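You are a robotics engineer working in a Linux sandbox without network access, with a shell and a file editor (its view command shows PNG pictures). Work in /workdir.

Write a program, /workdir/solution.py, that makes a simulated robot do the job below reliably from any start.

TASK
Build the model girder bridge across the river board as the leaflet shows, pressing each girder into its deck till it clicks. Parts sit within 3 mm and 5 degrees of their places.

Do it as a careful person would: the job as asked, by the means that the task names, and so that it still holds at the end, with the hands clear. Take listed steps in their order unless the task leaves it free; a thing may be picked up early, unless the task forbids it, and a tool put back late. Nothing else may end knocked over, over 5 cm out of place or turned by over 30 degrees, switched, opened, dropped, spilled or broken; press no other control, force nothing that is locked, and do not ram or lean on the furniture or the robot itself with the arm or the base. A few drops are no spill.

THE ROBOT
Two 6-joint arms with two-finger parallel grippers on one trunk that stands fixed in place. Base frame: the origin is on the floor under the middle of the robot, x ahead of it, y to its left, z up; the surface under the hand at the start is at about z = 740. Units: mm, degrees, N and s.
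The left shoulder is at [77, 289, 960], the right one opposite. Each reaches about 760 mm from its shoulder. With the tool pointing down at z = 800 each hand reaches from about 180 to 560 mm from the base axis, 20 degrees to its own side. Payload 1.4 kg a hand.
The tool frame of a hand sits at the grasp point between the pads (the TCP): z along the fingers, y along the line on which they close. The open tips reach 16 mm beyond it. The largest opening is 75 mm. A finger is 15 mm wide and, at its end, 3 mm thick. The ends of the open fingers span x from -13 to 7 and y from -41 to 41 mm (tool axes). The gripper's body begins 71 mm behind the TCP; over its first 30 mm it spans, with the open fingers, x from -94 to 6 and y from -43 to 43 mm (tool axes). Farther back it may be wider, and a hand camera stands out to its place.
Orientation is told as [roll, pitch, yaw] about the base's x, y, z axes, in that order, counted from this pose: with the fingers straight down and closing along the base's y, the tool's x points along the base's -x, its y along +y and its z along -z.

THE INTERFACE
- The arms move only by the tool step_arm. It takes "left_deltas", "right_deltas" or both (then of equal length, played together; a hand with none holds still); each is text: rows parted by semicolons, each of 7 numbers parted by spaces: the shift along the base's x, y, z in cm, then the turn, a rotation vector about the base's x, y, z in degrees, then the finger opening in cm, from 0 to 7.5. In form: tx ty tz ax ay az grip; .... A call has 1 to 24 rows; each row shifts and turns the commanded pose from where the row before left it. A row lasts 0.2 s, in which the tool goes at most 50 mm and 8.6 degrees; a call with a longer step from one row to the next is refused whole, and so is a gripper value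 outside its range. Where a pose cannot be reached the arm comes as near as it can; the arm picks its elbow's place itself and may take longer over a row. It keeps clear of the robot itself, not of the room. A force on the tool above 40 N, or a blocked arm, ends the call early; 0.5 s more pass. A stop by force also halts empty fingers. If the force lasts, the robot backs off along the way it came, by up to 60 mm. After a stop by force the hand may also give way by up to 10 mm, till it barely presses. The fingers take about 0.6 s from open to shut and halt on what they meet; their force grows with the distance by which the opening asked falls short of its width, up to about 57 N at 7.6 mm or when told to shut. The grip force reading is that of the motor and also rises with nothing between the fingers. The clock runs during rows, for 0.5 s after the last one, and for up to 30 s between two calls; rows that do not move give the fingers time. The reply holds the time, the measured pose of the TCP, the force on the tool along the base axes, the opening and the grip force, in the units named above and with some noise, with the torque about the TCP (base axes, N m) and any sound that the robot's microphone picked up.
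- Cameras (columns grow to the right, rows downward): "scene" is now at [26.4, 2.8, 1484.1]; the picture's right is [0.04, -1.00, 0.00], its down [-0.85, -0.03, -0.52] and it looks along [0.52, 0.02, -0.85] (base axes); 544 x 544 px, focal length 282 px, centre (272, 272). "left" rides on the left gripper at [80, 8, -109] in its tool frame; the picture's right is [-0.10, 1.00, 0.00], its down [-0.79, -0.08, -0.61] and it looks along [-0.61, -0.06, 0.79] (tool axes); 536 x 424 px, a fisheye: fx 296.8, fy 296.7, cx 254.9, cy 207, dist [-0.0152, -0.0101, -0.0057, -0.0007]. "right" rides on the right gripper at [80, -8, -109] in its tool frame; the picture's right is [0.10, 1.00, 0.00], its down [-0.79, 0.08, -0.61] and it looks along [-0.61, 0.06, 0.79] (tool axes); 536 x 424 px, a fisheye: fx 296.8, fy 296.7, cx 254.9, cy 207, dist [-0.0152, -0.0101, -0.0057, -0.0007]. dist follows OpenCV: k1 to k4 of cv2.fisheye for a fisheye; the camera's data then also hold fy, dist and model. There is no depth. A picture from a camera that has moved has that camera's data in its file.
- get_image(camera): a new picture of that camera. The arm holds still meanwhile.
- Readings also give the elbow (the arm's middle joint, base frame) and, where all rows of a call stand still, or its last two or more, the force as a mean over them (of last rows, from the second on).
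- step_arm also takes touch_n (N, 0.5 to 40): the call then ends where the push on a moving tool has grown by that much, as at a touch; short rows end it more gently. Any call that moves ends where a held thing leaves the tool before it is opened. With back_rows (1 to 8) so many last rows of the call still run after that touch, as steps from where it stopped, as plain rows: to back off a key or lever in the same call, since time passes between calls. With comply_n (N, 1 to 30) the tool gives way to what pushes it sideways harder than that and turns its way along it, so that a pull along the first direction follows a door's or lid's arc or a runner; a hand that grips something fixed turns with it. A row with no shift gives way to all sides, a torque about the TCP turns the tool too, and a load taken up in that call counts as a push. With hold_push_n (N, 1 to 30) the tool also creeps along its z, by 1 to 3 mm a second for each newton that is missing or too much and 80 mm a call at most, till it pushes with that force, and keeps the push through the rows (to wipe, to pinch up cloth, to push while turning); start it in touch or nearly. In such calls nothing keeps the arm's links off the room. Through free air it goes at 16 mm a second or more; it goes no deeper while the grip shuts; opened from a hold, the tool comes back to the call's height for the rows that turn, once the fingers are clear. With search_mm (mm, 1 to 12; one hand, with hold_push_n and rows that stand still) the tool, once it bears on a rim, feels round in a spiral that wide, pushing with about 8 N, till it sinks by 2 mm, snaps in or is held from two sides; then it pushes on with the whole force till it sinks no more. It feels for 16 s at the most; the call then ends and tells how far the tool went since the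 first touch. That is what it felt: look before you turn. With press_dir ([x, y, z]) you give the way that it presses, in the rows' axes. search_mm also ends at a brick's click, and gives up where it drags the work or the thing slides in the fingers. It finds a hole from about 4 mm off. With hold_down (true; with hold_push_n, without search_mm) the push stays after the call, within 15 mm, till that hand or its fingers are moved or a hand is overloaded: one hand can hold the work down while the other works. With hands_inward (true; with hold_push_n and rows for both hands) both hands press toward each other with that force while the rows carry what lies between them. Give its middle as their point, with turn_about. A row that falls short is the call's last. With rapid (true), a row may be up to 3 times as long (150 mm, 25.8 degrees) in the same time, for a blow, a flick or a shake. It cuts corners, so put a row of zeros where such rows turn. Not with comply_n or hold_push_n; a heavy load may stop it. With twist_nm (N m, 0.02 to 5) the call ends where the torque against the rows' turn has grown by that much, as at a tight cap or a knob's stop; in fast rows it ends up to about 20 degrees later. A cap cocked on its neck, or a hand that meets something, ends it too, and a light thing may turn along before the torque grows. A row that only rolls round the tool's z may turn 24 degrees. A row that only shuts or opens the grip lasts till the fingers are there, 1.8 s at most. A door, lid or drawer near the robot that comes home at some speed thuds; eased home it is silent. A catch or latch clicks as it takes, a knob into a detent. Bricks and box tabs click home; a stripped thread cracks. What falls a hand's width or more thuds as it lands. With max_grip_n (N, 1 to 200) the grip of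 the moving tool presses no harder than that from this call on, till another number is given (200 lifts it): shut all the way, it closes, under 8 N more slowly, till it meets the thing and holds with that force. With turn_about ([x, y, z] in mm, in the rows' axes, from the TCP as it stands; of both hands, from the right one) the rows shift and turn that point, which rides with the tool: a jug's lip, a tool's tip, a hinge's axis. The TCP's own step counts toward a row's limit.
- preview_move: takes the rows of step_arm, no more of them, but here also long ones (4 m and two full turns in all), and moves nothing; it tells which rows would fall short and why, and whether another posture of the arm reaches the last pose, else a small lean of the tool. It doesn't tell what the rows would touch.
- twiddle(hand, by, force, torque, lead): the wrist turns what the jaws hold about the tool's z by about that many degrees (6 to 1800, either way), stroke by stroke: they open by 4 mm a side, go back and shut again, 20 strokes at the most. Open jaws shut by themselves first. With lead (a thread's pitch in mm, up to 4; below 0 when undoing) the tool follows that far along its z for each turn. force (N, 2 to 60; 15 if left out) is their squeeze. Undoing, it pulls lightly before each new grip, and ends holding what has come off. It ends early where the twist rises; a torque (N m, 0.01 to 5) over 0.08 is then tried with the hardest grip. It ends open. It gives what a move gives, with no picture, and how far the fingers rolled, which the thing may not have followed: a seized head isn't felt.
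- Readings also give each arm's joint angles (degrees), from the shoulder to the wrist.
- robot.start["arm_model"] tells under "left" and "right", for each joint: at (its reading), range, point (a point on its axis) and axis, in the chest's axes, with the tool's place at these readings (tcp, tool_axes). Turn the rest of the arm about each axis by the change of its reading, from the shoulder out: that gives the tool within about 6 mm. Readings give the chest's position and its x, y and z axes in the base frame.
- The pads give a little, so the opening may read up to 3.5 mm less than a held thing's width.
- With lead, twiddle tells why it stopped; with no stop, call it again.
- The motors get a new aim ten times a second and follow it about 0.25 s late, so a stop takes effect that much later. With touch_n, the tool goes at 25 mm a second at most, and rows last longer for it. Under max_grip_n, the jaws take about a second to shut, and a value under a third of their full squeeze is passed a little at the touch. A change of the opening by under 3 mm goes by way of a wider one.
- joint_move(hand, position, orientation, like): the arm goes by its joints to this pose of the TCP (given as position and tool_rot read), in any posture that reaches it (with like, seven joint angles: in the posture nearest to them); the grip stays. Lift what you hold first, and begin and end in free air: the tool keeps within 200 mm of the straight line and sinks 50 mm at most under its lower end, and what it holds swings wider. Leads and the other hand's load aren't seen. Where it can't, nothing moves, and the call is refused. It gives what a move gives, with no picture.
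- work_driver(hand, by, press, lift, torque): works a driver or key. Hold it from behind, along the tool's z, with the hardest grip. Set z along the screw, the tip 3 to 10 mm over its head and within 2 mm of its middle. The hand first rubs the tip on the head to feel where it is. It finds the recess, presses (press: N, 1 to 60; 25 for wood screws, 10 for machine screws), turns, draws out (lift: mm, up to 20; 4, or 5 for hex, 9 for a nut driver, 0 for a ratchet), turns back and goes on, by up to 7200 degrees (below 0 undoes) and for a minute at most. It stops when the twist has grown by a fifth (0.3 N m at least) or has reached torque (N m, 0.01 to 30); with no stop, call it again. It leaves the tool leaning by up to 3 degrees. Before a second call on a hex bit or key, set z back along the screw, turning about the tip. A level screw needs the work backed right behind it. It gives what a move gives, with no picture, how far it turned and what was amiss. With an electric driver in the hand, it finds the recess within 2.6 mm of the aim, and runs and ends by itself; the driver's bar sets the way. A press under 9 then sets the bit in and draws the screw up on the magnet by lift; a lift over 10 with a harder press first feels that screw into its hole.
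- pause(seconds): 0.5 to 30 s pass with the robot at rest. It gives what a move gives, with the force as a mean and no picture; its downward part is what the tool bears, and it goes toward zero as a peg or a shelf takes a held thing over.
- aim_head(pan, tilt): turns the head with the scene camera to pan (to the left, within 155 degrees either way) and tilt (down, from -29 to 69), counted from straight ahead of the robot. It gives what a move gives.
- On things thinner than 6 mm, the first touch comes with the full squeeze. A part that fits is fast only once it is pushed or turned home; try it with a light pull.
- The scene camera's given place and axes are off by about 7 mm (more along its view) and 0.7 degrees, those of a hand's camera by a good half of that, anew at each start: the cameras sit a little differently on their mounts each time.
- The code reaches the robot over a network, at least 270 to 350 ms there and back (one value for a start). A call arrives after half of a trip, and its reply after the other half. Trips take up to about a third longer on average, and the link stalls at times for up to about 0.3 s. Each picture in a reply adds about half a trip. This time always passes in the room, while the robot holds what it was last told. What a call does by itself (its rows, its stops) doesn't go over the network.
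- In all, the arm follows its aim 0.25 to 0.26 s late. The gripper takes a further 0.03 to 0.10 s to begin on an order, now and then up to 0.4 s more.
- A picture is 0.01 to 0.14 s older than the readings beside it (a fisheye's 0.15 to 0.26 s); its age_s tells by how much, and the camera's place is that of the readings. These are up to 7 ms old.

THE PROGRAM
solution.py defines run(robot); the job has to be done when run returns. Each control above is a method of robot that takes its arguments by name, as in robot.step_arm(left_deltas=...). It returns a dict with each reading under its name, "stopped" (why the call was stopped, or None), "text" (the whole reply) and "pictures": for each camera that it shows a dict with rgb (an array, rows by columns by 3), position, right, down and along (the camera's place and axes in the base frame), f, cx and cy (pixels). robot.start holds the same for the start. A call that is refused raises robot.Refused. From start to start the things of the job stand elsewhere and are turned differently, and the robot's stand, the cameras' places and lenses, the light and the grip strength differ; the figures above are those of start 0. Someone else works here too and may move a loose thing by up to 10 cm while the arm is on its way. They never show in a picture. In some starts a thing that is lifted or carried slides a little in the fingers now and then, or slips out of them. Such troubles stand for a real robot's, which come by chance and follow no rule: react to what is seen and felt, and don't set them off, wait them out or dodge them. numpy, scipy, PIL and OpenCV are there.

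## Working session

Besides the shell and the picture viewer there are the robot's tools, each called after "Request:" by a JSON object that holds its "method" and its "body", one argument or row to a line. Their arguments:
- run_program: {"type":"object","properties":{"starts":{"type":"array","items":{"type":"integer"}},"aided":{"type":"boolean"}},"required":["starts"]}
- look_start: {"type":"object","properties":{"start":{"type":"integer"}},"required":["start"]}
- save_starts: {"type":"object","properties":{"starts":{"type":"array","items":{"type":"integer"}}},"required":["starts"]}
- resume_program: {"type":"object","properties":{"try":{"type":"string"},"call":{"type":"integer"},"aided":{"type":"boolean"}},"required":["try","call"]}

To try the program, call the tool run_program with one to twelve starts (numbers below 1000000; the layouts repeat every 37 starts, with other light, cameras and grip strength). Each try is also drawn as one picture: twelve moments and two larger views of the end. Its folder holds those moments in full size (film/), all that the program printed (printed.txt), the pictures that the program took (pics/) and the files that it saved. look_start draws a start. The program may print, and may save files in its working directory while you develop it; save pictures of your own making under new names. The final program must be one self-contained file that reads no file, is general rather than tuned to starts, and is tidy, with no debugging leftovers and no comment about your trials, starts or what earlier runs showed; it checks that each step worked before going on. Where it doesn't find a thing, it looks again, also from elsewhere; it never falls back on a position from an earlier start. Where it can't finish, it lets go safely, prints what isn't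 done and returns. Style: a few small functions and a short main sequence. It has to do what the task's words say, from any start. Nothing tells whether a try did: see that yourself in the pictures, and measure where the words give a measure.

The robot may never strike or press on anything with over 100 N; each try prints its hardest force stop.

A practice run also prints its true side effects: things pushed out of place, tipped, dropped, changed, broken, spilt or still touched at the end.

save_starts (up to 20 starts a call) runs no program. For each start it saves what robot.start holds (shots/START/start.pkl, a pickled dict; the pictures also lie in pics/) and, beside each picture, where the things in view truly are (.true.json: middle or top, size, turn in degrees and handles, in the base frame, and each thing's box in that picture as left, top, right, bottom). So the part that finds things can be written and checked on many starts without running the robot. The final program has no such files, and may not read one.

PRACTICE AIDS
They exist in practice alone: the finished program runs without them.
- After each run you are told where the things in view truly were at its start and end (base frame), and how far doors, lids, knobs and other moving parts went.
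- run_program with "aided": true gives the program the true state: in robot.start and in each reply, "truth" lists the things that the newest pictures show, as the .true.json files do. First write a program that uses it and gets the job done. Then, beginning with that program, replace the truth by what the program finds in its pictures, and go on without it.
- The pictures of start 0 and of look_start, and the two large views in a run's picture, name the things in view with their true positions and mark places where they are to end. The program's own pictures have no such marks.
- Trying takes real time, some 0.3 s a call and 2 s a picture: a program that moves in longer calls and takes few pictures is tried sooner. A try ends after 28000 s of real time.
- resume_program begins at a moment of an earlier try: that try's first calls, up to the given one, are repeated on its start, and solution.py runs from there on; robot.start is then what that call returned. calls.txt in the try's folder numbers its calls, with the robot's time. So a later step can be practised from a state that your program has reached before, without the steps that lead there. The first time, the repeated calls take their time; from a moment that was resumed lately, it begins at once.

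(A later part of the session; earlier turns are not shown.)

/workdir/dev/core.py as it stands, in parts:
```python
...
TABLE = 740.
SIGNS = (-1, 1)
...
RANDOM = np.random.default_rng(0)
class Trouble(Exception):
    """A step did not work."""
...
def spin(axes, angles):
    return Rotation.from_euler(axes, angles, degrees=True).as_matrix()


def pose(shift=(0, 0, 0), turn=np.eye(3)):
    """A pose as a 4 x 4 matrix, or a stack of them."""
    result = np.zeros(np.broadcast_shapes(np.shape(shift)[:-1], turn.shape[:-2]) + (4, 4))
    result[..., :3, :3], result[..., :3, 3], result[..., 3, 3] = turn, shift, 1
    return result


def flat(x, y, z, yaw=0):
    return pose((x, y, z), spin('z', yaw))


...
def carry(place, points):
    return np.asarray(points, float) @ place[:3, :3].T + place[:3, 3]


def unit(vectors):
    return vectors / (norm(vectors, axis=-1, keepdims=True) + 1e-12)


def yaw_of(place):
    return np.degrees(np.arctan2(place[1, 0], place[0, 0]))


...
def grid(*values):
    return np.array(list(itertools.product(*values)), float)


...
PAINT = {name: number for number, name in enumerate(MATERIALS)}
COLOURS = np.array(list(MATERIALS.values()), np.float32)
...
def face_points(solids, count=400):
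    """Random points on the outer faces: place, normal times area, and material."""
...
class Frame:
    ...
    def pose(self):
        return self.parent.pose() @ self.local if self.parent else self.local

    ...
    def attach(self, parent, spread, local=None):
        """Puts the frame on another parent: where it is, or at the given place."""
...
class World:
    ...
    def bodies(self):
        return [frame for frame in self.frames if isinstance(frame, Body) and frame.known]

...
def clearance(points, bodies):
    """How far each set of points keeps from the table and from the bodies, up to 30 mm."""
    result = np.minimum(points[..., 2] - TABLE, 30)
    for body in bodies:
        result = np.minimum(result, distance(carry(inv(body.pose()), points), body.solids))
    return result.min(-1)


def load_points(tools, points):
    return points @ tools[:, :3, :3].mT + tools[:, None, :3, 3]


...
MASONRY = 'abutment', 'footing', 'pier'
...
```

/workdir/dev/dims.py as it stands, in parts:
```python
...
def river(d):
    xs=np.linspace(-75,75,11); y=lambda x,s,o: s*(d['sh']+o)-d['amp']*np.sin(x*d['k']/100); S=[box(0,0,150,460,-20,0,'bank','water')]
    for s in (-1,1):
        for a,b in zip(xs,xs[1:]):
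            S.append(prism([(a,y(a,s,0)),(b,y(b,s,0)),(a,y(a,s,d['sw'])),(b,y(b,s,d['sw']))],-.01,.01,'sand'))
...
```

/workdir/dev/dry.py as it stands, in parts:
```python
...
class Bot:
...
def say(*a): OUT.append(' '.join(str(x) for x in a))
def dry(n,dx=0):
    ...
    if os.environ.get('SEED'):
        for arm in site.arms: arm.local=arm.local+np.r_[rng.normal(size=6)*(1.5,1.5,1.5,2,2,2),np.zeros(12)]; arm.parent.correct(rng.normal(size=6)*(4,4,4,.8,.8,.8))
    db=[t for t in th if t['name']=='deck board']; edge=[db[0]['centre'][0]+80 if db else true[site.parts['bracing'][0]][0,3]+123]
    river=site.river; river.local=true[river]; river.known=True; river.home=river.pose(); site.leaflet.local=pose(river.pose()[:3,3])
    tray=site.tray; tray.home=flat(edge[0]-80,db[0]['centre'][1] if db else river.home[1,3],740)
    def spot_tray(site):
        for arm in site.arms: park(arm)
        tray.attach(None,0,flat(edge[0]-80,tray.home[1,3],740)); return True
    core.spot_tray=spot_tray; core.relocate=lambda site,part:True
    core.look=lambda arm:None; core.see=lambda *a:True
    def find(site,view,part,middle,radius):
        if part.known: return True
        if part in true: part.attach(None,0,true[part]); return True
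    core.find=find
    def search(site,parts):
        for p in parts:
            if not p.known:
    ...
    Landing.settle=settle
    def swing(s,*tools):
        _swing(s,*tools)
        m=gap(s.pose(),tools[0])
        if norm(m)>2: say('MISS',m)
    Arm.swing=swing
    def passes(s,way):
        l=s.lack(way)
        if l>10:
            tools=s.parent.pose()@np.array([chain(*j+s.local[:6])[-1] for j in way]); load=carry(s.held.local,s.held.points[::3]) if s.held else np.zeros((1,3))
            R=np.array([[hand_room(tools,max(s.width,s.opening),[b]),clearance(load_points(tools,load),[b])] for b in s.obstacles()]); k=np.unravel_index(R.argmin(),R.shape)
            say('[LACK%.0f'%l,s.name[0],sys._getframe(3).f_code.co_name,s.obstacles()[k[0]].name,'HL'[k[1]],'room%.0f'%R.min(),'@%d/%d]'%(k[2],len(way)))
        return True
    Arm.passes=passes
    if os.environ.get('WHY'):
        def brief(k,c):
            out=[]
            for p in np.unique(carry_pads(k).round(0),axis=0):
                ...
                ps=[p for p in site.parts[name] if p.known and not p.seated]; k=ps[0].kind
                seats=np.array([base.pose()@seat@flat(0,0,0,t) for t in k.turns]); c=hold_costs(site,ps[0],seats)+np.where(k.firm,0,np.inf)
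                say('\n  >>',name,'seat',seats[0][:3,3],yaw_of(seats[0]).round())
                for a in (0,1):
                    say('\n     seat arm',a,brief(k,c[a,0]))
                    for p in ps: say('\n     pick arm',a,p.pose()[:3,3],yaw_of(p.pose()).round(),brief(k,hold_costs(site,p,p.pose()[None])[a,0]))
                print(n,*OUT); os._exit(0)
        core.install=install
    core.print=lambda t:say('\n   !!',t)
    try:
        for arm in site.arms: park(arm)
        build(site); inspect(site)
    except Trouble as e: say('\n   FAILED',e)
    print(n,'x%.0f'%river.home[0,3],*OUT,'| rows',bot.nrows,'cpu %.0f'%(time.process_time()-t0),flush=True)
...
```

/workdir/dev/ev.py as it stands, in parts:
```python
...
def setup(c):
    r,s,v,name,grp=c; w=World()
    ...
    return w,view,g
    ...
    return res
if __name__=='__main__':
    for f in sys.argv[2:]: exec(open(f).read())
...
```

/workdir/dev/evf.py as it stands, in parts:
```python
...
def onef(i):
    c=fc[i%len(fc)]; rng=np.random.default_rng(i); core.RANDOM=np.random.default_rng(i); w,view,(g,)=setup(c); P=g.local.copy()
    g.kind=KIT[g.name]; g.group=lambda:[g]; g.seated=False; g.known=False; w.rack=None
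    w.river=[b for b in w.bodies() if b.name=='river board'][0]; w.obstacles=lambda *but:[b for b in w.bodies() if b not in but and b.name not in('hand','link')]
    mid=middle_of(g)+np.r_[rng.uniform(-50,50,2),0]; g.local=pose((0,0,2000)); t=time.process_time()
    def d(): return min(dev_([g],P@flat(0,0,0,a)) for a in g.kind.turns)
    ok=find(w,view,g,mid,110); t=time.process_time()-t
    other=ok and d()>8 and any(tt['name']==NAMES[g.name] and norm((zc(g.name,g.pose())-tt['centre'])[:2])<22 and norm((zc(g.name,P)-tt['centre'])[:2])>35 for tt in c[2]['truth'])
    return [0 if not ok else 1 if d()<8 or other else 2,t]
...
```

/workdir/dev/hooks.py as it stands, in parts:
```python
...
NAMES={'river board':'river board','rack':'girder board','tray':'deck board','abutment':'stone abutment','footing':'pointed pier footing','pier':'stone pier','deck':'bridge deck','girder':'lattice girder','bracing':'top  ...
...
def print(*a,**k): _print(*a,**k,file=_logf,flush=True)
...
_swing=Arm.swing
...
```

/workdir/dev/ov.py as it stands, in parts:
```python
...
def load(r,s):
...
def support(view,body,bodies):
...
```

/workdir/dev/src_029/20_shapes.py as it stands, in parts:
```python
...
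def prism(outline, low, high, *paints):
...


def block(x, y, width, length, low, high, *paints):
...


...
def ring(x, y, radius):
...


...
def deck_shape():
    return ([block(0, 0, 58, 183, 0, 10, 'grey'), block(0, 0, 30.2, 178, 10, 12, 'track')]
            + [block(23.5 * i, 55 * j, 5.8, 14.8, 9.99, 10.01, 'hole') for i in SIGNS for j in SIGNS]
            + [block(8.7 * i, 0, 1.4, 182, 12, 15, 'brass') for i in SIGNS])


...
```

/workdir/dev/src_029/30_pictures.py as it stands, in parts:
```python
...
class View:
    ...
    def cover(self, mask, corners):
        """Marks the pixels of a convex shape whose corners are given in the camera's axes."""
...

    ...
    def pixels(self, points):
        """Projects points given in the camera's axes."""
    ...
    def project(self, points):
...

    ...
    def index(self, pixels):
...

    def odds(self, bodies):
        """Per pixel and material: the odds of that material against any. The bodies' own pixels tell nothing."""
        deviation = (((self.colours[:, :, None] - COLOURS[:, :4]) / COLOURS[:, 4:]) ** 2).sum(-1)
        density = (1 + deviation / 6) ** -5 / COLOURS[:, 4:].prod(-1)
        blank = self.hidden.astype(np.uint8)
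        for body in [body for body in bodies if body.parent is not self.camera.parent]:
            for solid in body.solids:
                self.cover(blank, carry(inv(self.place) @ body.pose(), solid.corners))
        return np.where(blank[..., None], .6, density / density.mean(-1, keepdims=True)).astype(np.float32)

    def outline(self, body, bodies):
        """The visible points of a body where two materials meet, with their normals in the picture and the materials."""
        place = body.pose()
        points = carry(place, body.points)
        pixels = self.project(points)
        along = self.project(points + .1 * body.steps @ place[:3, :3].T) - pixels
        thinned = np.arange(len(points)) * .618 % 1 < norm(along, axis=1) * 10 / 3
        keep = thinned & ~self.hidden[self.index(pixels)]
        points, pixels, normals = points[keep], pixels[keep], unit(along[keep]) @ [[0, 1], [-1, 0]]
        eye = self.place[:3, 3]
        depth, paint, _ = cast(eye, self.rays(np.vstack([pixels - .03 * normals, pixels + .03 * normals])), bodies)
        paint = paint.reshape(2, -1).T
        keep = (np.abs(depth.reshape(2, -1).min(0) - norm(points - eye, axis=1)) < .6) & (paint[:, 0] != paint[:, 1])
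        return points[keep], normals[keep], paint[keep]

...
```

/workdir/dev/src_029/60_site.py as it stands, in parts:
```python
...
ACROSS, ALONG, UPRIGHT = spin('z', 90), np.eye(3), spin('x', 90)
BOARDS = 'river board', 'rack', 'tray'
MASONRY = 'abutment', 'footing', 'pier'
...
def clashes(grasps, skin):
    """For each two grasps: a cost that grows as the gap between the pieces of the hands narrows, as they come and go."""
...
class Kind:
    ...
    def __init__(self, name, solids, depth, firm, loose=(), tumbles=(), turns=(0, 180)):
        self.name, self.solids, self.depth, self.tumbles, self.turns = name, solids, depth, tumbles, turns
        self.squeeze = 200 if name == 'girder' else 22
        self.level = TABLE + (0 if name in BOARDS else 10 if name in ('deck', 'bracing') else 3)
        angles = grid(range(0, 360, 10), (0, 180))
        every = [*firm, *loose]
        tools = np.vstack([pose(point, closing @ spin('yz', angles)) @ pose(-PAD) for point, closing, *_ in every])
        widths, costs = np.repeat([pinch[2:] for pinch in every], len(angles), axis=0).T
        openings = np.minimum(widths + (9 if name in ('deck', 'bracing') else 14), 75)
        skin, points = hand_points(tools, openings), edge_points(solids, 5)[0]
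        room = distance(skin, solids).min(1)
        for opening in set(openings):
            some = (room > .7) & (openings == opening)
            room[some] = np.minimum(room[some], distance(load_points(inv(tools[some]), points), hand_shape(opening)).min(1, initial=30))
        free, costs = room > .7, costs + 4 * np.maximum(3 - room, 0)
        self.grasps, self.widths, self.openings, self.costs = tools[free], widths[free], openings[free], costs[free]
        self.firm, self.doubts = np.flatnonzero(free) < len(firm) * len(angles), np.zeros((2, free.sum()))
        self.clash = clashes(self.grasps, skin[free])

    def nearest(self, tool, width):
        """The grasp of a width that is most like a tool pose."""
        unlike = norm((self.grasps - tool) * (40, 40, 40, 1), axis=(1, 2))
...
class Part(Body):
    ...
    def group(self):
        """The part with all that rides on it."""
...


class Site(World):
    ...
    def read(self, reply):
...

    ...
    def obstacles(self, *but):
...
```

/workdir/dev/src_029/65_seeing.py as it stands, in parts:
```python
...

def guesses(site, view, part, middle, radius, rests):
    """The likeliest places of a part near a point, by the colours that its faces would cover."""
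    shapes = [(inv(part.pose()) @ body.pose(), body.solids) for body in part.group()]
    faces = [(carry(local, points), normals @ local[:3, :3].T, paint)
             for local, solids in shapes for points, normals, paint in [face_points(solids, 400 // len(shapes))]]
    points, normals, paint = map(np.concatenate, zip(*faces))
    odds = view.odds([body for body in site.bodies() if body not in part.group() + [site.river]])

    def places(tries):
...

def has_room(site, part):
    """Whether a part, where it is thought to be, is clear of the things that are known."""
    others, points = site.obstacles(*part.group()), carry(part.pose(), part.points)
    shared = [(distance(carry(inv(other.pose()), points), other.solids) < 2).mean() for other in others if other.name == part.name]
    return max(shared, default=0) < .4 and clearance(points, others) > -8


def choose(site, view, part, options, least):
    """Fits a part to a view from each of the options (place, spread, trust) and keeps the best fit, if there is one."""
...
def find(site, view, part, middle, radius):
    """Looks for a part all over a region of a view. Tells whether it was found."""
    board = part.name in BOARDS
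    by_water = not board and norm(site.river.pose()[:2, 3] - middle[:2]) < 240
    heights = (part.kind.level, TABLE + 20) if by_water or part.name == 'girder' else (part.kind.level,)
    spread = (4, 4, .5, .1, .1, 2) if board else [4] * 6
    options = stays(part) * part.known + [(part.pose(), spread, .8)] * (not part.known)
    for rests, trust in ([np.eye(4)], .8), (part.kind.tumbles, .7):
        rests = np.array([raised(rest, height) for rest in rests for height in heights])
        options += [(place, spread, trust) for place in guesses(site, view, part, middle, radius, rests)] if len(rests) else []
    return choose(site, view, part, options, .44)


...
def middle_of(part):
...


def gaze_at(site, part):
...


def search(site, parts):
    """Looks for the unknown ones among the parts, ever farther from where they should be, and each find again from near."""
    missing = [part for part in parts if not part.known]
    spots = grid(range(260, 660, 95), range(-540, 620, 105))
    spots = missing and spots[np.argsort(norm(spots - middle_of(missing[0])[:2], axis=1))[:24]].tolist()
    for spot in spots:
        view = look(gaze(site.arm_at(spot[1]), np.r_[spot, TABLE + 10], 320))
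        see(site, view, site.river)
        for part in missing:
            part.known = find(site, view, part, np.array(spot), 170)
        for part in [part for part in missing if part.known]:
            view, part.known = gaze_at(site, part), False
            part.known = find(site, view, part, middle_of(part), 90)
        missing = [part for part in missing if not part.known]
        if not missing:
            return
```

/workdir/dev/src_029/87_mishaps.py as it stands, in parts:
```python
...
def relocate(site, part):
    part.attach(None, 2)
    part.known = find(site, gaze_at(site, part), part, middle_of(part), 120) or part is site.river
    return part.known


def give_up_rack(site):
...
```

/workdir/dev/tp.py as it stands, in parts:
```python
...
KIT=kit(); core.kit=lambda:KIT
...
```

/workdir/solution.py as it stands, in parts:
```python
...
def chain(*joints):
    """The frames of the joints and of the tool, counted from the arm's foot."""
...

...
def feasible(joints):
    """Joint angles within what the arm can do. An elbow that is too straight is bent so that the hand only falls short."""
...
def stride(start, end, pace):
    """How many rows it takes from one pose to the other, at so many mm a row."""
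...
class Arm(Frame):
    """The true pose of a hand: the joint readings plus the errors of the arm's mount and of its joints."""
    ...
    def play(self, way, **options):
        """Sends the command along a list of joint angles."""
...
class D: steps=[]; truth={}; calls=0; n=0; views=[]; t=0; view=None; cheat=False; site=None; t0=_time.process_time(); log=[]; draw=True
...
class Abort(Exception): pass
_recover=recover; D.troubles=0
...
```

```bash
cd /workdir && python - <<'E'
import re
def sub(f,a,b):
    s=open(f).read(); assert s.count(a)==1,(f,a,s.count(a)); open(f,'w').write(s.replace(a,b))
f='src/65_seeing.py'
s=open(f).read()
i=s.index('def guesses('); j=s.index('def has_room(')
s=s[:i]+'''def relief(bodies):
    """How high the bodies stand: a map with cells of 2 mm that begins at y = -900."""
    heights = np.full((500, 900), TABLE + 2, np.float32)
    pieces = [carry(body.pose(), solid.corners) for body in bodies for solid in body.solids]
    for corners in sorted(pieces, key=lambda corners: corners[:, 2].max()):
        cv2.fillConvexPoly(heights, cv2.convexHull(np.int32(corners[:, 1::-1] / 2 + (450, 0))), corners[:, 2].max())
    return heights


def fallen(places, points, heights):
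    """Lets a part with these points sink from each place onto a relief, and tip over till it lies low."""
    spots = load_points(places, points).astype(np.float32)
    lifts = heights[tuple(np.clip(spots[..., :2] / 2 + (0, 450), 0, (499, 899)).astype(int).T)].T - spots[..., 2]
    middles = spots.mean(1)
    levers, slopes = (spots - middles[:, None])[..., :2], np.zeros((len(places), 2, 1), np.float32)
    for step in np.geomspace(.15, .01, 14):
        slopes[..., 0] += step * unit(levers[np.arange(len(places)), (lifts - (levers @ slopes)[..., 0]).argmax(1)])
    tilts = spin('yx', np.degrees(np.arctan(slopes[..., 0])) * (-1, 1))
    return pose(middles + np.outer((lifts - (levers @ slopes)[..., 0]).max(1), (0, 0, 1)), tilts) @ pose(-middles) @ places


def guesses(site, view, part, middle, radius, rests, ground=None):
    """The likeliest places of a part near a point, by the colours that its faces would cover.

    It lies in one of the rests, or has fallen that way up onto a relief.
    """
    shapes = [(inv(part.pose()) @ body.pose(), body.solids) for body in part.group()]
    faces = [(carry(local, points), normals @ local[:3, :3].T, paint)
             for local, solids in shapes for points, normals, paint in [face_points(solids, 400 // len(shapes))]]
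    points, normals, paint = map(np.concatenate, zip(*faces))
    odds = view.odds([body for body in site.bodies() if body not in part.group() + [site.river]])

    def places(tries):
        level = pose(np.c_[tries[:, :2], np.zeros(len(tries))], spin('z', tries[:, 2:3])) @ rests[tries[:, 3].astype(int)]
        return level if ground is None else fallen(level, points, ground)

    def best(tries, count, blur):
        evidence = np.log(.1 + cv2.GaussianBlur(odds, (0, 0), blur))
        seen = (inv(view.place) @ places(tries)).astype(np.float32)
        spots = points.astype(np.float32) @ seen[:, :3, :3].mT + seen[:, None, :3, 3]
        facing = -(normals.astype(np.float32) @ seen[:, :3, :3].mT * spots).sum(-1) / norm(spots, axis=-1) ** 3
        score = (np.maximum(facing, 0) * evidence[(*view.index(view.pixels(spots)), paint)]).sum(1)
        tries, kept = tries[np.argsort(-score)], []
        while len(tries) and len(kept) < count:
            kept.append(tries[0])
            tries = tries[(np.abs(tries - tries[0]) > (15, 15, 25, .5)).any(1)]
        return np.array(kept)

    offsets = np.linspace(-radius, radius, int(radius / 8) + 2)
    tries = grid(middle[0] + offsets, middle[1] + offsets, range(-80, 360 // len(part.kind.turns) - 80, 20), range(len(rests)))
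    for count, spread in (40, 6), (20, 3), (12, 1.5):
        tries = best(tries, count, spread / 2)
        tries = np.vstack([tries] + [tries + RANDOM.normal(size=tries.shape) * (spread, spread, spread, 0) for _ in range(40)])
    return places(best(tries, 6, .7))


'''+s[j:]
open(f,'w').write(s)
sub(f,'''    return choose(site, view, part, options, .44)
''','''    if site.mishaps and not board:
        ground = relief([body for body in site.obstacles(part) if body.known])
        options += [(place, spread, .7) for side in part.kind.sides
                    for place in guesses(site, view, part, middle, radius, side[None], ground)[:4]]
    return choose(site, view, part, options, .44)
''')
f='src/60_site.py'
sub(f,'''        self.clash = clashes(self.grasps, skin[free])
''','''        self.clash = clashes(self.grasps, skin[free])
        sizes = np.ptp(load_points(SIDES, points), axis=1)
        self.sides = SIDES[sizes[:, 2] < 2.3 * sizes[:, :2].min(1)]
''')
sub(f,'''BOARDS = ''','''SIDES = pose(turn=spin('xy', [(0, 0), (90, 0), (-90, 0), (0, 90), (0, -90), (180, 0)]))
BOARDS = ''')
f='src/30_pictures.py'
s=open(f).read()
i=s.index('    def odds('); j=s.index('    def outline(')
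s=s[:i]+'''    def odds(self, bodies):
        """Per pixel and material: the odds of that material against any.

        The bodies' own pixels tell nothing, except where red is seen before a body that is not red.
        """
        deviation = (((self.colours[:, :, None] - COLOURS[:, :4]) / COLOURS[:, 4:]) ** 2).sum(-1)
        density = (1 + deviation / 6) ** -5 / COLOURS[:, 4:].prod(-1)
        odds, blanks = density / density.mean(-1, keepdims=True), np.uint8([self.hidden] * 2)
        for body in [body for body in bodies if body.parent is not self.camera.parent]:
            for solid in body.solids:
                self.cover(blanks[int(PAINT['red'] in solid.paint)], carry(inv(self.place) @ body.pose(), solid.corners))
        before = (np.arange(len(PAINT)) == PAINT['red']) & (odds > .6) & (blanks[1, ..., None] == 0)
        return np.where(blanks.any(0)[..., None] & ~before, .6, odds).astype(np.float32)

'''+s[j:]
open(f,'w').write(s)
E
./build.sh dev; cat > dev/evd.py <<'E'
"""finder on dropped parts: python evd.py RUN.START name no no ..."""
from ev import *
def centre(name,P):
    k=KIT[name]; return carry(P,np.mean([np.min([s.low for s in k.solids],0),np.max([s.high for s in k.solids],0)],0))
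def scene(v,name,keep):
    """the known bodies but for those of that kind that match no truth"""
    out=[]
    for k,P in v['bodies']:
        if k==name and not keep(P): continue
        out.append((k,P))
    return out
def trial(job):
    r,s,name,no,tc=job; v=dict(VIEWS[r,s][no]); core.RANDOM=np.random.default_rng(no)
    ts=[t for t in v['truth'] if t['name']==NAMES[name]]
    if not ts: return job,'no truth'
    t=min(ts,key=lambda t:norm(np.array(t['centre'])-tc))
    if norm(np.array(t['centre'])-tc)>25: return job,'not there'
    others=[u for u in ALL[r,s,name] if norm(np.array(u)-tc)>25]
    v['bodies']=scene(v,name,lambda P:norm(centre(name,P)-tc)>25 and any(norm(centre(name,P)-u)<18 for u in others))+[(name,pose((0,0,2000)))]
    w,view,(g,)=setup((r,s,v,name,[(name,pose((0,0,2000)))]))
    g.kind=KIT[name]; g.group=lambda:[g]; g.seated=False; g.known=False; w.rack=None; w.mishaps=1
    w.river=[b for b in w.bodies() if b.name=='river board'][0]; w.obstacles=lambda *but:[b for b in w.bodies() if b not in but and b.name not in('hand','link')]
    px=view.project(np.array([t['centre']]))
    if view.hidden[view.index(px)][0]: return job,'hidden'
    log=[]; m=w.match
    def mm(*a): q=m(*a); log.append((q,w.support.mean())); return q
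    w.match=mm; t0=time.process_time()
    ok=find(w,view,g,np.array(t['centre'])+np.r_[np.random.default_rng(no).uniform(-40,40,2),0],120); P=g.pose()
    res='%s best %.0f/%.2f t%.0f'%('ok' if ok else 'NO',*max(log),time.process_time()-t0)
    if ok: res+=' err %s tilt %.0f/%d'%((centre(name,P)-t['centre']).round(),np.degrees(np.arccos(P[2,2])),t['tilt'])
    return job,res
VIEWS={};ALL={}
def jobs(spec):
    out=[]
    for r,s,name,tc,nos in spec:
        if (r,s) not in VIEWS: VIEWS[r,s]={v['no']:v for v in load(r,s) if 'bodies' in v and v['arm']}
        sel=[n for n in VIEWS[r,s] if nos[0]<=n<=nos[1]]
        ALL[r,s,name]={tuple(t['centre']) for n in sel for t in VIEWS[r,s][n]['truth'] if t['name']==NAMES[name]}
        out+=[(r,s,name,n,np.array(tc)) for n in sel[:nos[2] if len(nos)>2 else 6]]
    return out
if __name__=='__main__':
    J=jobs(eval(open(sys.argv[1]).read()))
    for f in sys.argv[2:]: exec(open(f).read())
    with mp.Pool(2) as p:
        for j,res in p.imap(trial,J): print(*j[:4],res,flush=True)
E
cat > dev/drops1.txt <<'E'
[(29,6,'deck',(526,177,833),(310,368,12)),(29,6,'deck',(652,180,747),(373,400,8)),(27,8,'pier',(533,86,806),(268,280,3)),(27,17,'deck',(469,83,766),(446,470,3)),(27,17,'abutment',(611,369,766),(247,270,3))]
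E
cd dev; export OMP_NUM_THREADS=1 OPENBLAS_NUM_THREADS=1; time python evd.py drops1.txt
```

```text
multiprocessing.pool.RemoteTraceback: 
"""
Traceback (most recent call last):
  File "/workdir/dev/evd.py", line 28, in trial
    ok=find(w,view,g,np.array(t['centre'])+np.r_[np.random.default_rng(no).uniform(-40,40,2),0],120); P=g.pose()
  File "/workdir/dev/core.py", line 1167, in find
    options = stays(part) * part.known + [(part.pose(), spread, .8)] * (not part.known)
              ~~~~~^^^^^^
  File "/workdir/dev/core.py", line 1141, in stays
    normal = np.abs(part.local[1 if part.holder() else 2, :3])
                                    ^^^^^^^^^^^
AttributeError: 'Body' object has no attribute 'holder'
"""

The above exception was the direct cause of the following exception:

Traceback (most recent call last):
  File "/workdir/dev/evd.py", line 45, in <module>
    for j,res in p.imap(trial,J): print(*j[:4],res,flush=True)
                 ~~~~~~^^^^^^^^^
AttributeError: 'Body' object has no attribute 'holder'

real	0m6.910s
user	0m5.728s
sys	0m0.814s
```

```bash
cd /workdir/dev; sed -i 's/g.kind=KIT\[name\]; g.group/g.holder=lambda:None; g.kind=KIT[name]; g.group/' evd.py; sed -i 's/g.kind=KIT\[g.name\]; g.group/g.holder=lambda:None; w.mishaps=int(os.environ.get("MIS",0)); g.kind=KIT[g.name]; g.group/' evf.py; export OMP_NUM_THREADS=1 OPENBLAS_NUM_THREADS=1; time python evd.py drops1.txt
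```

```text
29 6 deck 310 ok best 201/0.76 t2 err [ 9. -3.  0.] tilt 1/0
29 6 deck 313 ok best 152/0.69 t2 err [10. -4.  0.] tilt 1/0
29 6 deck 316 ok best 147/0.66 t3 err [10. -3. -0.] tilt 0/0
29 6 deck 319 ok best 113/0.67 t2 err [ 9. -3.  0.] tilt 0/0
29 6 deck 322 ok best 151/0.65 t3 err [10. -3.  0.] tilt 0/0
29 6 deck 325 ok best 59/0.64 t2 err [ 9. -4.  0.] tilt 1/0
29 6 deck 328 hidden
29 6 deck 331 ok best 132/0.64 t3 err [ 9. -3.  1.] tilt 1/0
29 6 deck 334 ok best 190/0.72 t3 err [ 9. -3. -0.] tilt 1/0
29 6 deck 337 ok best 90/0.59 t3 err [ 9. -3.  0.] tilt 1/0
29 6 deck 340 ok best 83/0.67 t2 err [15. -1. -4.] tilt 1/0
29 6 deck 343 ok best 24/0.48 t3 err [  8. -14.  -0.] tilt 1/0
29 6 deck 373 NO best -7/0.00 t3
29 6 deck 379 NO best -7/0.00 t3
29 6 deck 382 ok best 33/0.68 t2 err [21. -1. -2.] tilt 176/180
29 6 deck 385 hidden
29 6 deck 388 NO best 2/0.46 t3
29 6 deck 391 ok best 14/0.52 t2 err [ 30. -30.  12.] tilt 14/180
29 6 deck 394 ok best 18/0.59 t2 err [-83.  -8.  75.] tilt 165/180
29 6 deck 397 ok best 25/0.64 t2 err [-72. -27.  73.] tilt 169/180
27 8 pier 269 not there
27 8 pier 272 not there
27 8 pier 277 not there
27 17 deck 457 hidden
27 17 deck 460 ok best 179/0.70 t3 err [-4.  5. -0.] tilt 10/10
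27 17 deck 463 ok best 190/0.70 t3 err [-4.  5.  1.] tilt 10/10
27 17 abutment 257 ok best 26/0.60 t6 err [-4.  8.  1.] tilt 89/89
27 17 abutment 260 ok best 24/0.59 t6 err [-4.  7. -2.] tilt 88/89
27 17 abutment 263 ok best 43/0.64 t6 err [-5.  7. -1.] tilt 89/89
real	0m46.321s
user	1m13.766s
sys	0m4.044s
```

```bash
cd /workdir && cat > dev/sub.py <<'E'
def sub(f,a,b):
    f='/workdir/src/'+f; s=open(f).read(); assert s.count(a)==1,(f,a,s.count(a)); open(f,'w').write(s.replace(a,b))
def between(f,a,b,new):
    f='/workdir/src/'+f; s=open(f).read(); i=s.index(a); j=s.index(b,i) if b else len(s); open(f,'w').write(s[:i]+new+s[j:])
E
cd dev && python - <<'E'
from sub import *
sub('65_seeing.py','''def search(site, parts):''','''def confirm(site, part):
    """Looks at a find from near, till two views agree on its place. Otherwise it counts as not found."""
    for _ in range(3):
        before, view, part.known = middle_of(part), gaze_at(site, part), False
        part.known = find(site, view, part, before, 90)
        if not part.known or norm(middle_of(part) - before) < 12:
            return
    part.known = False


def search(site, parts):''')
sub('65_seeing.py','''            view, part.known = gaze_at(site, part), False
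            part.known = find(site, view, part, middle_of(part), 90)
''','''            confirm(site, part)
''')
sub('65_seeing.py',"ever farther from where they should be, and each find again from near.","ever farther from where they should be.")
sub('87_mishaps.py','''or part is site.river
    return''','''or part is site.river
    if part.known and part.name not in BOARDS:
        confirm(site, part)
    return''')
sub('20_shapes.py','''            + [block(23.5 * i, 55 * j, 5.8, 14.8, 9.99, 10.01, 'hole') for i in SIGNS for j in SIGNS]
''','''            + [block(x, y, 5.8, 14.8, z - .01, z + .01, 'hole') for x, y, z in grid((-23.5, 23.5), (-55, 55), (0, 10))]
            + [prism(ring(0, 83.7 * j, 3.5), -.01, .01, 'hole') for j in SIGNS]
''')
s=open('dry.py').read()
s=s.replace("core.relocate=lambda site,part:True","core.relocate=relocate")
s=s.replace("    core.spot_tray=spot_tray;","""    def relocate(site,part):
        part.attach(None,2,true.pop(('drop',part),None)); gaze_at(site,part); return True
    core.spot_tray=spot_tray;""")
s=s.replace("""    def swing(s,*tools):
        _swing(s,*tools)
""","""    def swing(s,*tools):
        P0=s.held and s.held.pose()
        _swing(s,*tools)
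        if s.held and s.held.name in os.environ.get('KINDS',s.held.name) and rng.random()<float(os.environ.get('DROP',0)) and not site.mishaps:
            p=s.held; u=min(rng.uniform(.1,1.3),1); P1=p.pose(); xy=(1-u)*P0[:2,3]+u*P1[:2,3]+rng.normal(size=2)*15; k=p.kind
            side=k.sides[0 if rng.random()<.4 and p.name!='girder' else rng.integers(len(k.sides))]
            yaw=yaw_of(P1 if u>.5 else P0)+rng.normal()*15+90*(p.name in MASONRY)*rng.integers(2)
            pts=np.vstack([face_points(k.solids,400)[0],p.points[::3]]); ground=relief([b for b in site.obstacles(p) if b.known])
            for _ in range(30):
                P=fallen((flat(*xy,0,yaw)@side@pose(-pts.mean(0)))[None],pts,ground)[0]; tilt=np.degrees(np.arccos(np.abs(P[2,:3]).max()))
                if tilt<22 and clearance(carry(P,pts),site.obstacles(p))>-2: break
                xy=xy+rng.normal(size=2)*12
            say('\\n   DROP',p.name,carry(P,pts.mean(0)).round(),'up',P[2,:3].round(1),'yaw%.0f'%yaw)
            true['drop',p]=P; bot.w[s.name]=s.width=0; raise Trouble('slip')
""")
s=s.replace("core.print=lambda t:say('\\n   !!',t)","core.print=lambda t:say('!!',t[14:])")
open('dry.py','w').write(s)
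E
cd .. && ./build.sh dev && cd dev && time DROP=.3 SEED=1 timeout 560 ./all.sh 0 1 2 3 4 5 6 7 8 10 11 12 | cut -c1-330
```

```text
0 x565 riv R10 drag-47 drag+17 abu L11 
   DROP abutment [410. 154. 805.] up [ 0.1 -0.1  1. ] yaw213 !! slip. abu L8 foo L3 abu R1 
   DROP abutment [441. 110. 802.] up [-1.  -0.2  0. ] yaw-129 !! slip. abu L17 abu R1 pie L1 
   DROP pier [427. 426. 759.] up [-0. -1.  0.] yaw154 !! slip. pie L33 pie L4 dec R4 dec L2 gir R15 gir R3 rac R1 drag-55 drag+17 gir R6 
   DROP girder [ 490. -134.  826.] up [-1.  -0.   0.3] yaw5 !! slip. gir R1 gir R23 gir L2 (h) 
   DROP girder [515. 108. 831.] up [ 1.  -0.  -0.2] yaw-1 !! slip. gir R25 bra L5 
   DROP bracing [386. 121. 746.] up [ 0. -0.  1.] yaw-0 !! slip. bra R8 bra L8 | rows 3155 cpu 59
2 x472 abu L11 
   DROP abutment [434. 119. 797.] up [ 0. -0.  1.] yaw-61 !! slip. abu L1 foo L16 
   DROP footing [328. 303. 780.] up [0. 0. 1.] yaw-15 !! slip. abu L15 abu R1 foo L2 pie L1 dec L1 dec L1 gir L1 gir L5 gir R1 
   DROP girder [442.  13. 825.] up [-0.9  0.   0.3] yaw-3 !! slip. gir R14 gir R47 bra L4 [LACK12 r park stand H room-4 @1/24] bra L2 
   DROP bracing [444. 234. 898.] up [0.  0.1 1. ] yaw-175 !! slip. bra L6 | rows 2267 cpu 59
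4 x452 abu L11 abu R0 abu L4 foo L16 
   DROP footing [435.  60. 775.] up [-0.  0. -1.] yaw-18 !! slip. foo R35 foo L11 (h13) pie L1 dec R1 dec L1 
   DROP deck [382.   8. 778.] up [ 0.3 -0.1  1. ] yaw-2 !! slip. dec R3 gir R3 gir R1 gir R1 gir R0 bra L17 bra R17 | rows 2429 cpu 54
6 x570 riv L7 drag-52 drag+17 abu L11 abu L4 
   DROP abutment [521. 407. 780.] up [-1. -0.  0.] yaw-16 !! slip. foo L4 abu L38 abu R21 (h) 
   DROP abutment [379.   1. 801.] up [0.  0.2 1. ] yaw-91 !! slip. abu L2 pie L6 dec R7 dec L2 gir R24 
   DROP girder [ 416. -161.  746.] up [-1. -0. -0.] yaw17 !! slip. gir R10 gir R28 
   DROP girder [408.  27. 745.] up [-1.  0.  0.] yaw177 !! slip. gir R24 rac R1 drag-58 drag+17 gir R26 gir L5 (h) gir L34 
   DROP girder [445.  12. 758.] up [-1.   0.1 -0.2] yaw-156 !! slip. gir R21 bra L8 bra R12 
   DROP bracing [545. -29. 899.] up [ 0.  -0.1  1. ] yaw-8 !! slip. bra R5 | rows 2883 cpu 51
8 x597 riv L12 drag-61 drag+17 abu L12 abu L4 
   DROP abutment [381. 323. 778.] up [0. 0. 1.] yaw-17 !! slip. foo L5 abu L6 pie L7 
   DROP pier [396. 344. 763.] up [-0. -0.  1.] yaw-18 !! slip. pie L7 dec R8 dec L2 
   DROP deck [439. 186. 763.] up [0.2 0.1 1. ] yaw-16 !! slip. dec L5 gir R12 
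   DROP girder [573.   2. 833.] up [-1.  -0.  -0.1] yaw-19 !! slip. gir R28 gir L10 (h) gir R19 rac R1 drag-56 drag+17 gir R9 gir R77 gir L34 (h) 
   DROP girder [371. -32. 763.] up [-1.  -0.  -0.1] yaw-27 !! slip. gir R10 bra L29 bra L15 riv L13 drag+16 | rows 2674 cpu 42
11 x594 riv L13 drag-55 drag+17 abu L23 abu R0 abu L29 
   DROP abutment [585. 211. 799.] up [ 0. -0.  1.] yaw-62 !! slip. foo L9 abu L7 
   DROP abutment [513. 201. 779.] up [ 0. -1.  0.] yaw10 !! slip. abu L34 abu L8 pie L20 
   DROP pier [702. 289. 777.] up [1. 0. 0.] yaw-47 !! slip. pie L36 pie R4 dec R4 
   DROP deck [520. -67. 824.] up [ 0. -0.  1.] yaw-1 !! slip. dec L3 dec R10 gir R36 gir L12 (h) gir R12 
   DROP girder [ 545. -160.  832.] up [-1.   0.1  0.1] yaw-10 !! slip. gir R25 rac R1 drag-55 drag+17 gir R19 gir R9 bra L16 bra R9 | rows 2842 cpu 42
1 x635 riv L17 drag-102 drag+17 abu L11 abu R0 abu L13 abu L0 
   DROP abutment [499. 170. 798.] up [-0.  0.  1.] yaw3 !! slip. foo L6 abu L0 
   DROP abutment [514. 185. 796.] up [ 0. -0.  1.] yaw105 !! slip. abu L20 abu L8 pie L3 dec R7 dec L3 gir R16 gir L3 (h) gir R17 gir L2 (h) rac R2 drag-98 drag+17 gir R3 
   DROP girder [ 545. -170.  827.] up [ 0.9  0.3 -0.1] yaw21 !! slip. gir L3 gir R14 bra L24 bra L6 rac R1 drag+53 riv L14 drag+57 tra L8 drag+29 | rows 2941 cpu 46
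3 x579 riv R7 drag-55 drag+17 abu L20 abu R1 abu L15 foo L15 
   DROP footing [547. -71. 788.] up [0.  1.  0.2] yaw7 !! slip. foo R22 foo R3 pie R7 dec R2 
   DROP deck [ 533. -161.  833.] up [0. 0. 1.] yaw-19 !! slip. dec R4 dec R3 gir R6 gir R4 
   DROP girder [ 572. -163.  827.] up [ 1.  -0.1 -0.2] yaw207 !! slip. gir R9 rac R1 drag-57 drag+17 gir R7 
   DROP girder [513.  32. 827.] up [ 1.  -0.   0.3] yaw173 !! slip. gir L40 !! the girder cannot be reached. !! the girder cannot be reached. !! the girder cannot be reached. !! the girder cannot be reached. !! the girder cannot be reached. !! the girder cannot be reached. !! the girder cannot be reached. !! the girder cannot be
   FAILED the girder cannot be reached | rows 2247 cpu 72
5 x594 riv R13 drag-55 drag+17 abu L12 
   DROP abutment [547.  81. 798.] up [-1.  0.  0.] yaw-165 !! slip. abu L6 foo R12 abu L27 abu R3 (h) pie L7 dec R4 
   DROP deck [ 553. -131.  830.] up [-0.   0.1  1. ] yaw152 !! slip. dec L4 dec R1 
   DROP deck [ 561. -131.  830.] up [0.  0.1 1. ] yaw181 !! slip. dec R11 rac R34 drag-28 gir R40 
   DROP girder [ 425. -292.  757.] up [-1.  -0.2 -0. ] yaw-14 !! slip. gir R17 gir R12 rac R1 drag-34 drag+17 gir R20 gir L2 (h) gir R8 
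   DROP girder [ 512. -169.  826.] up [ 1.  -0.   0.3] yaw166 !! slip. gir R41 gir L20 (h) gir R6 (h) bra L13 bra R5 
   DROP bracing [389. -82. 746.] up [-0. -0.  1.] yaw-11 !! slip. bra R18 rac R1 drag+17 | rows 3248 cpu 50
7 x579 riv L12 drag-55 drag+17 abu L12 abu R2 abu L7 foo L3 
   DROP footing [472. 278. 763.] up [-0.1  0.2  1. ] yaw170 !! slip. foo L6 pie L3 dec R7 dec L2 gir L19 gir R10 rac R1 drag-55 drag+17 gir R13 gir R9 
   DROP girder [ 498. -100.  824.] up [1.  0.1 0.3] yaw-164 !! slip. gir R30 bra L3 bra R19 | rows 2288 cpu 43
10 x589 riv L12 drag-65 drag+17 abu L13 abu R2 abu L46 
   DROP abutment [659. 404. 779.] up [-1.  0.  0.] yaw227 !! slip. foo L9 abu L19 abu L6 
   DROP abutment [537. 157. 782.] up [0. 1. 0.] yaw-87 !! slip. abu L66 abu R45 (h8) abu L7 pie L1 dec R6 dec L3 rac R34 drag-28 gir L30 gir R4 (h) gir R13 rac R1 drag-27 drag+17 gir R18 
   DROP girder [503.  99. 825.] up [-1.  -0.  -0.3] yaw166 !! slip. gir L11 gir R30 gir L3 (h) bra L5 bra R13 riv L13 drag+20 | rows 3183 cpu 40
12 x498 abu L7 abu L20 abu L6 foo L3 pie L12 
   DROP pier [371. 350. 775.] up [ 0.3 -0.1  1. ] yaw-116 !! slip. pie L1 dec L1 
   DROP deck [361.  18. 750.] up [0. 0. 1.] yaw-2 !! slip. dec L1 dec L9 gir L3 gir L13 
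   DROP girder [477. 220. 833.] up [-1.   0.   0.1] yaw-3 !! slip. gir R22 gir L4 (h) gir R7 gir L60 gir R13 (h) 
   DROP girder [376. 131. 745.] up [ 1. -0. -0.] yaw-4 !! slip. gir L61 gir R38 (h) gir L4 (h6) bra L5 
   DROP bracing [505.  60. 900.] up [-0.  -0.1 -1. ] yaw-2 !! slip. bra L3 !! the bracing cannot be reached. !! the bracing cannot be reached. !! the bracing cannot be reached. !! the bracing cannot be reached. !! the bracing cannot be reached. !! the bracing cannot be reached. !! the bracing cannot be reached. !! the bracing ca
   FAILED the bracing cannot be reached | rows 2726 cpu 56
real	5m18.170s
user	10m4.797s
sys	0m20.006s
```

```bash
cd /workdir && cat build.sh && cat > dev/drop.py <<'E'
# ================= dev: forced drops
D.plan=None; D.drop=False
_rng=None
_sw2=Arm.swing
def _swd(s,*tools):
    global _rng
    if D.plan is None:
        _rng=np.random.default_rng(int(abs(D.site.river.home[0,3])*1000)%100000)
        D.plan={'m':[_rng.integers(4)],'deck':[_rng.integers(2)],'girder':[_rng.integers(4)],'bracing':[_rng.integers(2)]} if D.site.river.home is not None else None
    return _sw2(s,*tools)
def _swd(s,*tools):
    global _rng
    if s.held and not D.site.mishaps:
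        if D.plan is None:
            _rng=np.random.default_rng(int(abs(D.site.river.home[0,3])*1000)%100000)
            D.plan={'m':_rng.integers(4),'deck':_rng.integers(2),'girder':_rng.integers(4),'bracing':_rng.integers(2)}
        k='m' if s.held.name in MASONRY else s.held.name
        D.drop=D.plan[k]==0; D.plan[k]-=1
    try: return _sw2(s,*tools)
    finally: D.drop=False
Arm.swing=_swd
_go=Arm.go
def _god(s,goal,arch=(0,0,0),pace=40):
    if not D.drop: return _go(s,goal,arch,pace)
    D.drop=False; goal=feasible(goal)
    tools=[chain(*j)[-1] for j in s.way(goal,20,arch)]
    way=s.way(goal,int(21*max(stride(a,b,pace) for a,b in zip(tools,tools[1:])))+1,arch)
    k=max(1,int(len(way)*_rng.uniform(.15,1))-1); part=s.held; w=s.width
    if k>20: s.play(way[:k-20]); way=way[k-20:]; k=20
    rows=s.rows
    def cut(tools):
        (key,text),=rows(tools).items(); R=text.split(';'); n=max(len(R)-3,0)
        return {key:';'.join(R[:n]+[' '.join(r.split()[:6]+['%.1f'%min(7.5,w/10+2.5)]) for r in R[n:]])}
    s.rows=cut
    try: s.play(way[:k+2])
    except Trouble: pass
    del s.rows
    s.opening=min(75,w+25); s.play([s.rest]*3); s.opening=0; s.play([s.rest]*4); s.rest=s.joints
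    print('   FORCED',D.calls,part.name,'at',middle_of(part),'row',k,len(way),'w',s.width)
    raise Trouble('forced drop')
Arm.go=_god
def recover(site):
    D.troubles+=1
    print('   TRUTH',[(t['centre'],t['yaw'],t['tilt']) for t in D.truth if t['name']==NAMES[site.part.name]])
    if site.mishaps>6 or D.troubles>20 or D.calls>1800: raise Abort('too many troubles')
    _recover(site)
    print('   TRUTH',[(t['centre'],t['yaw'],t['tilt']) for t in D.truth if t['name']==NAMES[site.part.name]])
E
python - <<'E'
s=open('/workdir/dev/drop.py').read()
i=s.index('def _swd'); j=s.index('def _swd',i+5); open('/workdir/dev/drop.py','w').write(s[:i]+s[j:])
E
./build.sh dev dev/drop.py && tail -3 solution.py && python -c "import ast;ast.parse(open('solution.py').read())" && cp -r src dev/src_030
```

```text
#!/bin/bash
# ./build.sh         -> final solution.py ; ./build.sh dev [extra.py] -> with hooks
cd /workdir
python - "$@" <<'PY'
import sys,glob
src='\n\n'.join(open(f).read().rstrip('\n')+'\n' for f in sorted(glob.glob('src/*.py')))
open('dev/core.py','w').write(src)
if len(sys.argv)>1:
    src+='\n\n'+open('dev/hooks.py').read()
    for f in sys.argv[2:]: src+='\n\n'+open(f).read()
open('solution.py','w').write(src)
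PY
    if site.mishaps>6 or D.troubles>20 or D.calls>1800: raise Abort('too many troubles')
    _recover(site)
    print('   TRUTH',[(t['centre'],t['yaw'],t['tilt']) for t in D.truth if t['name']==NAMES[site.part.name]])
```

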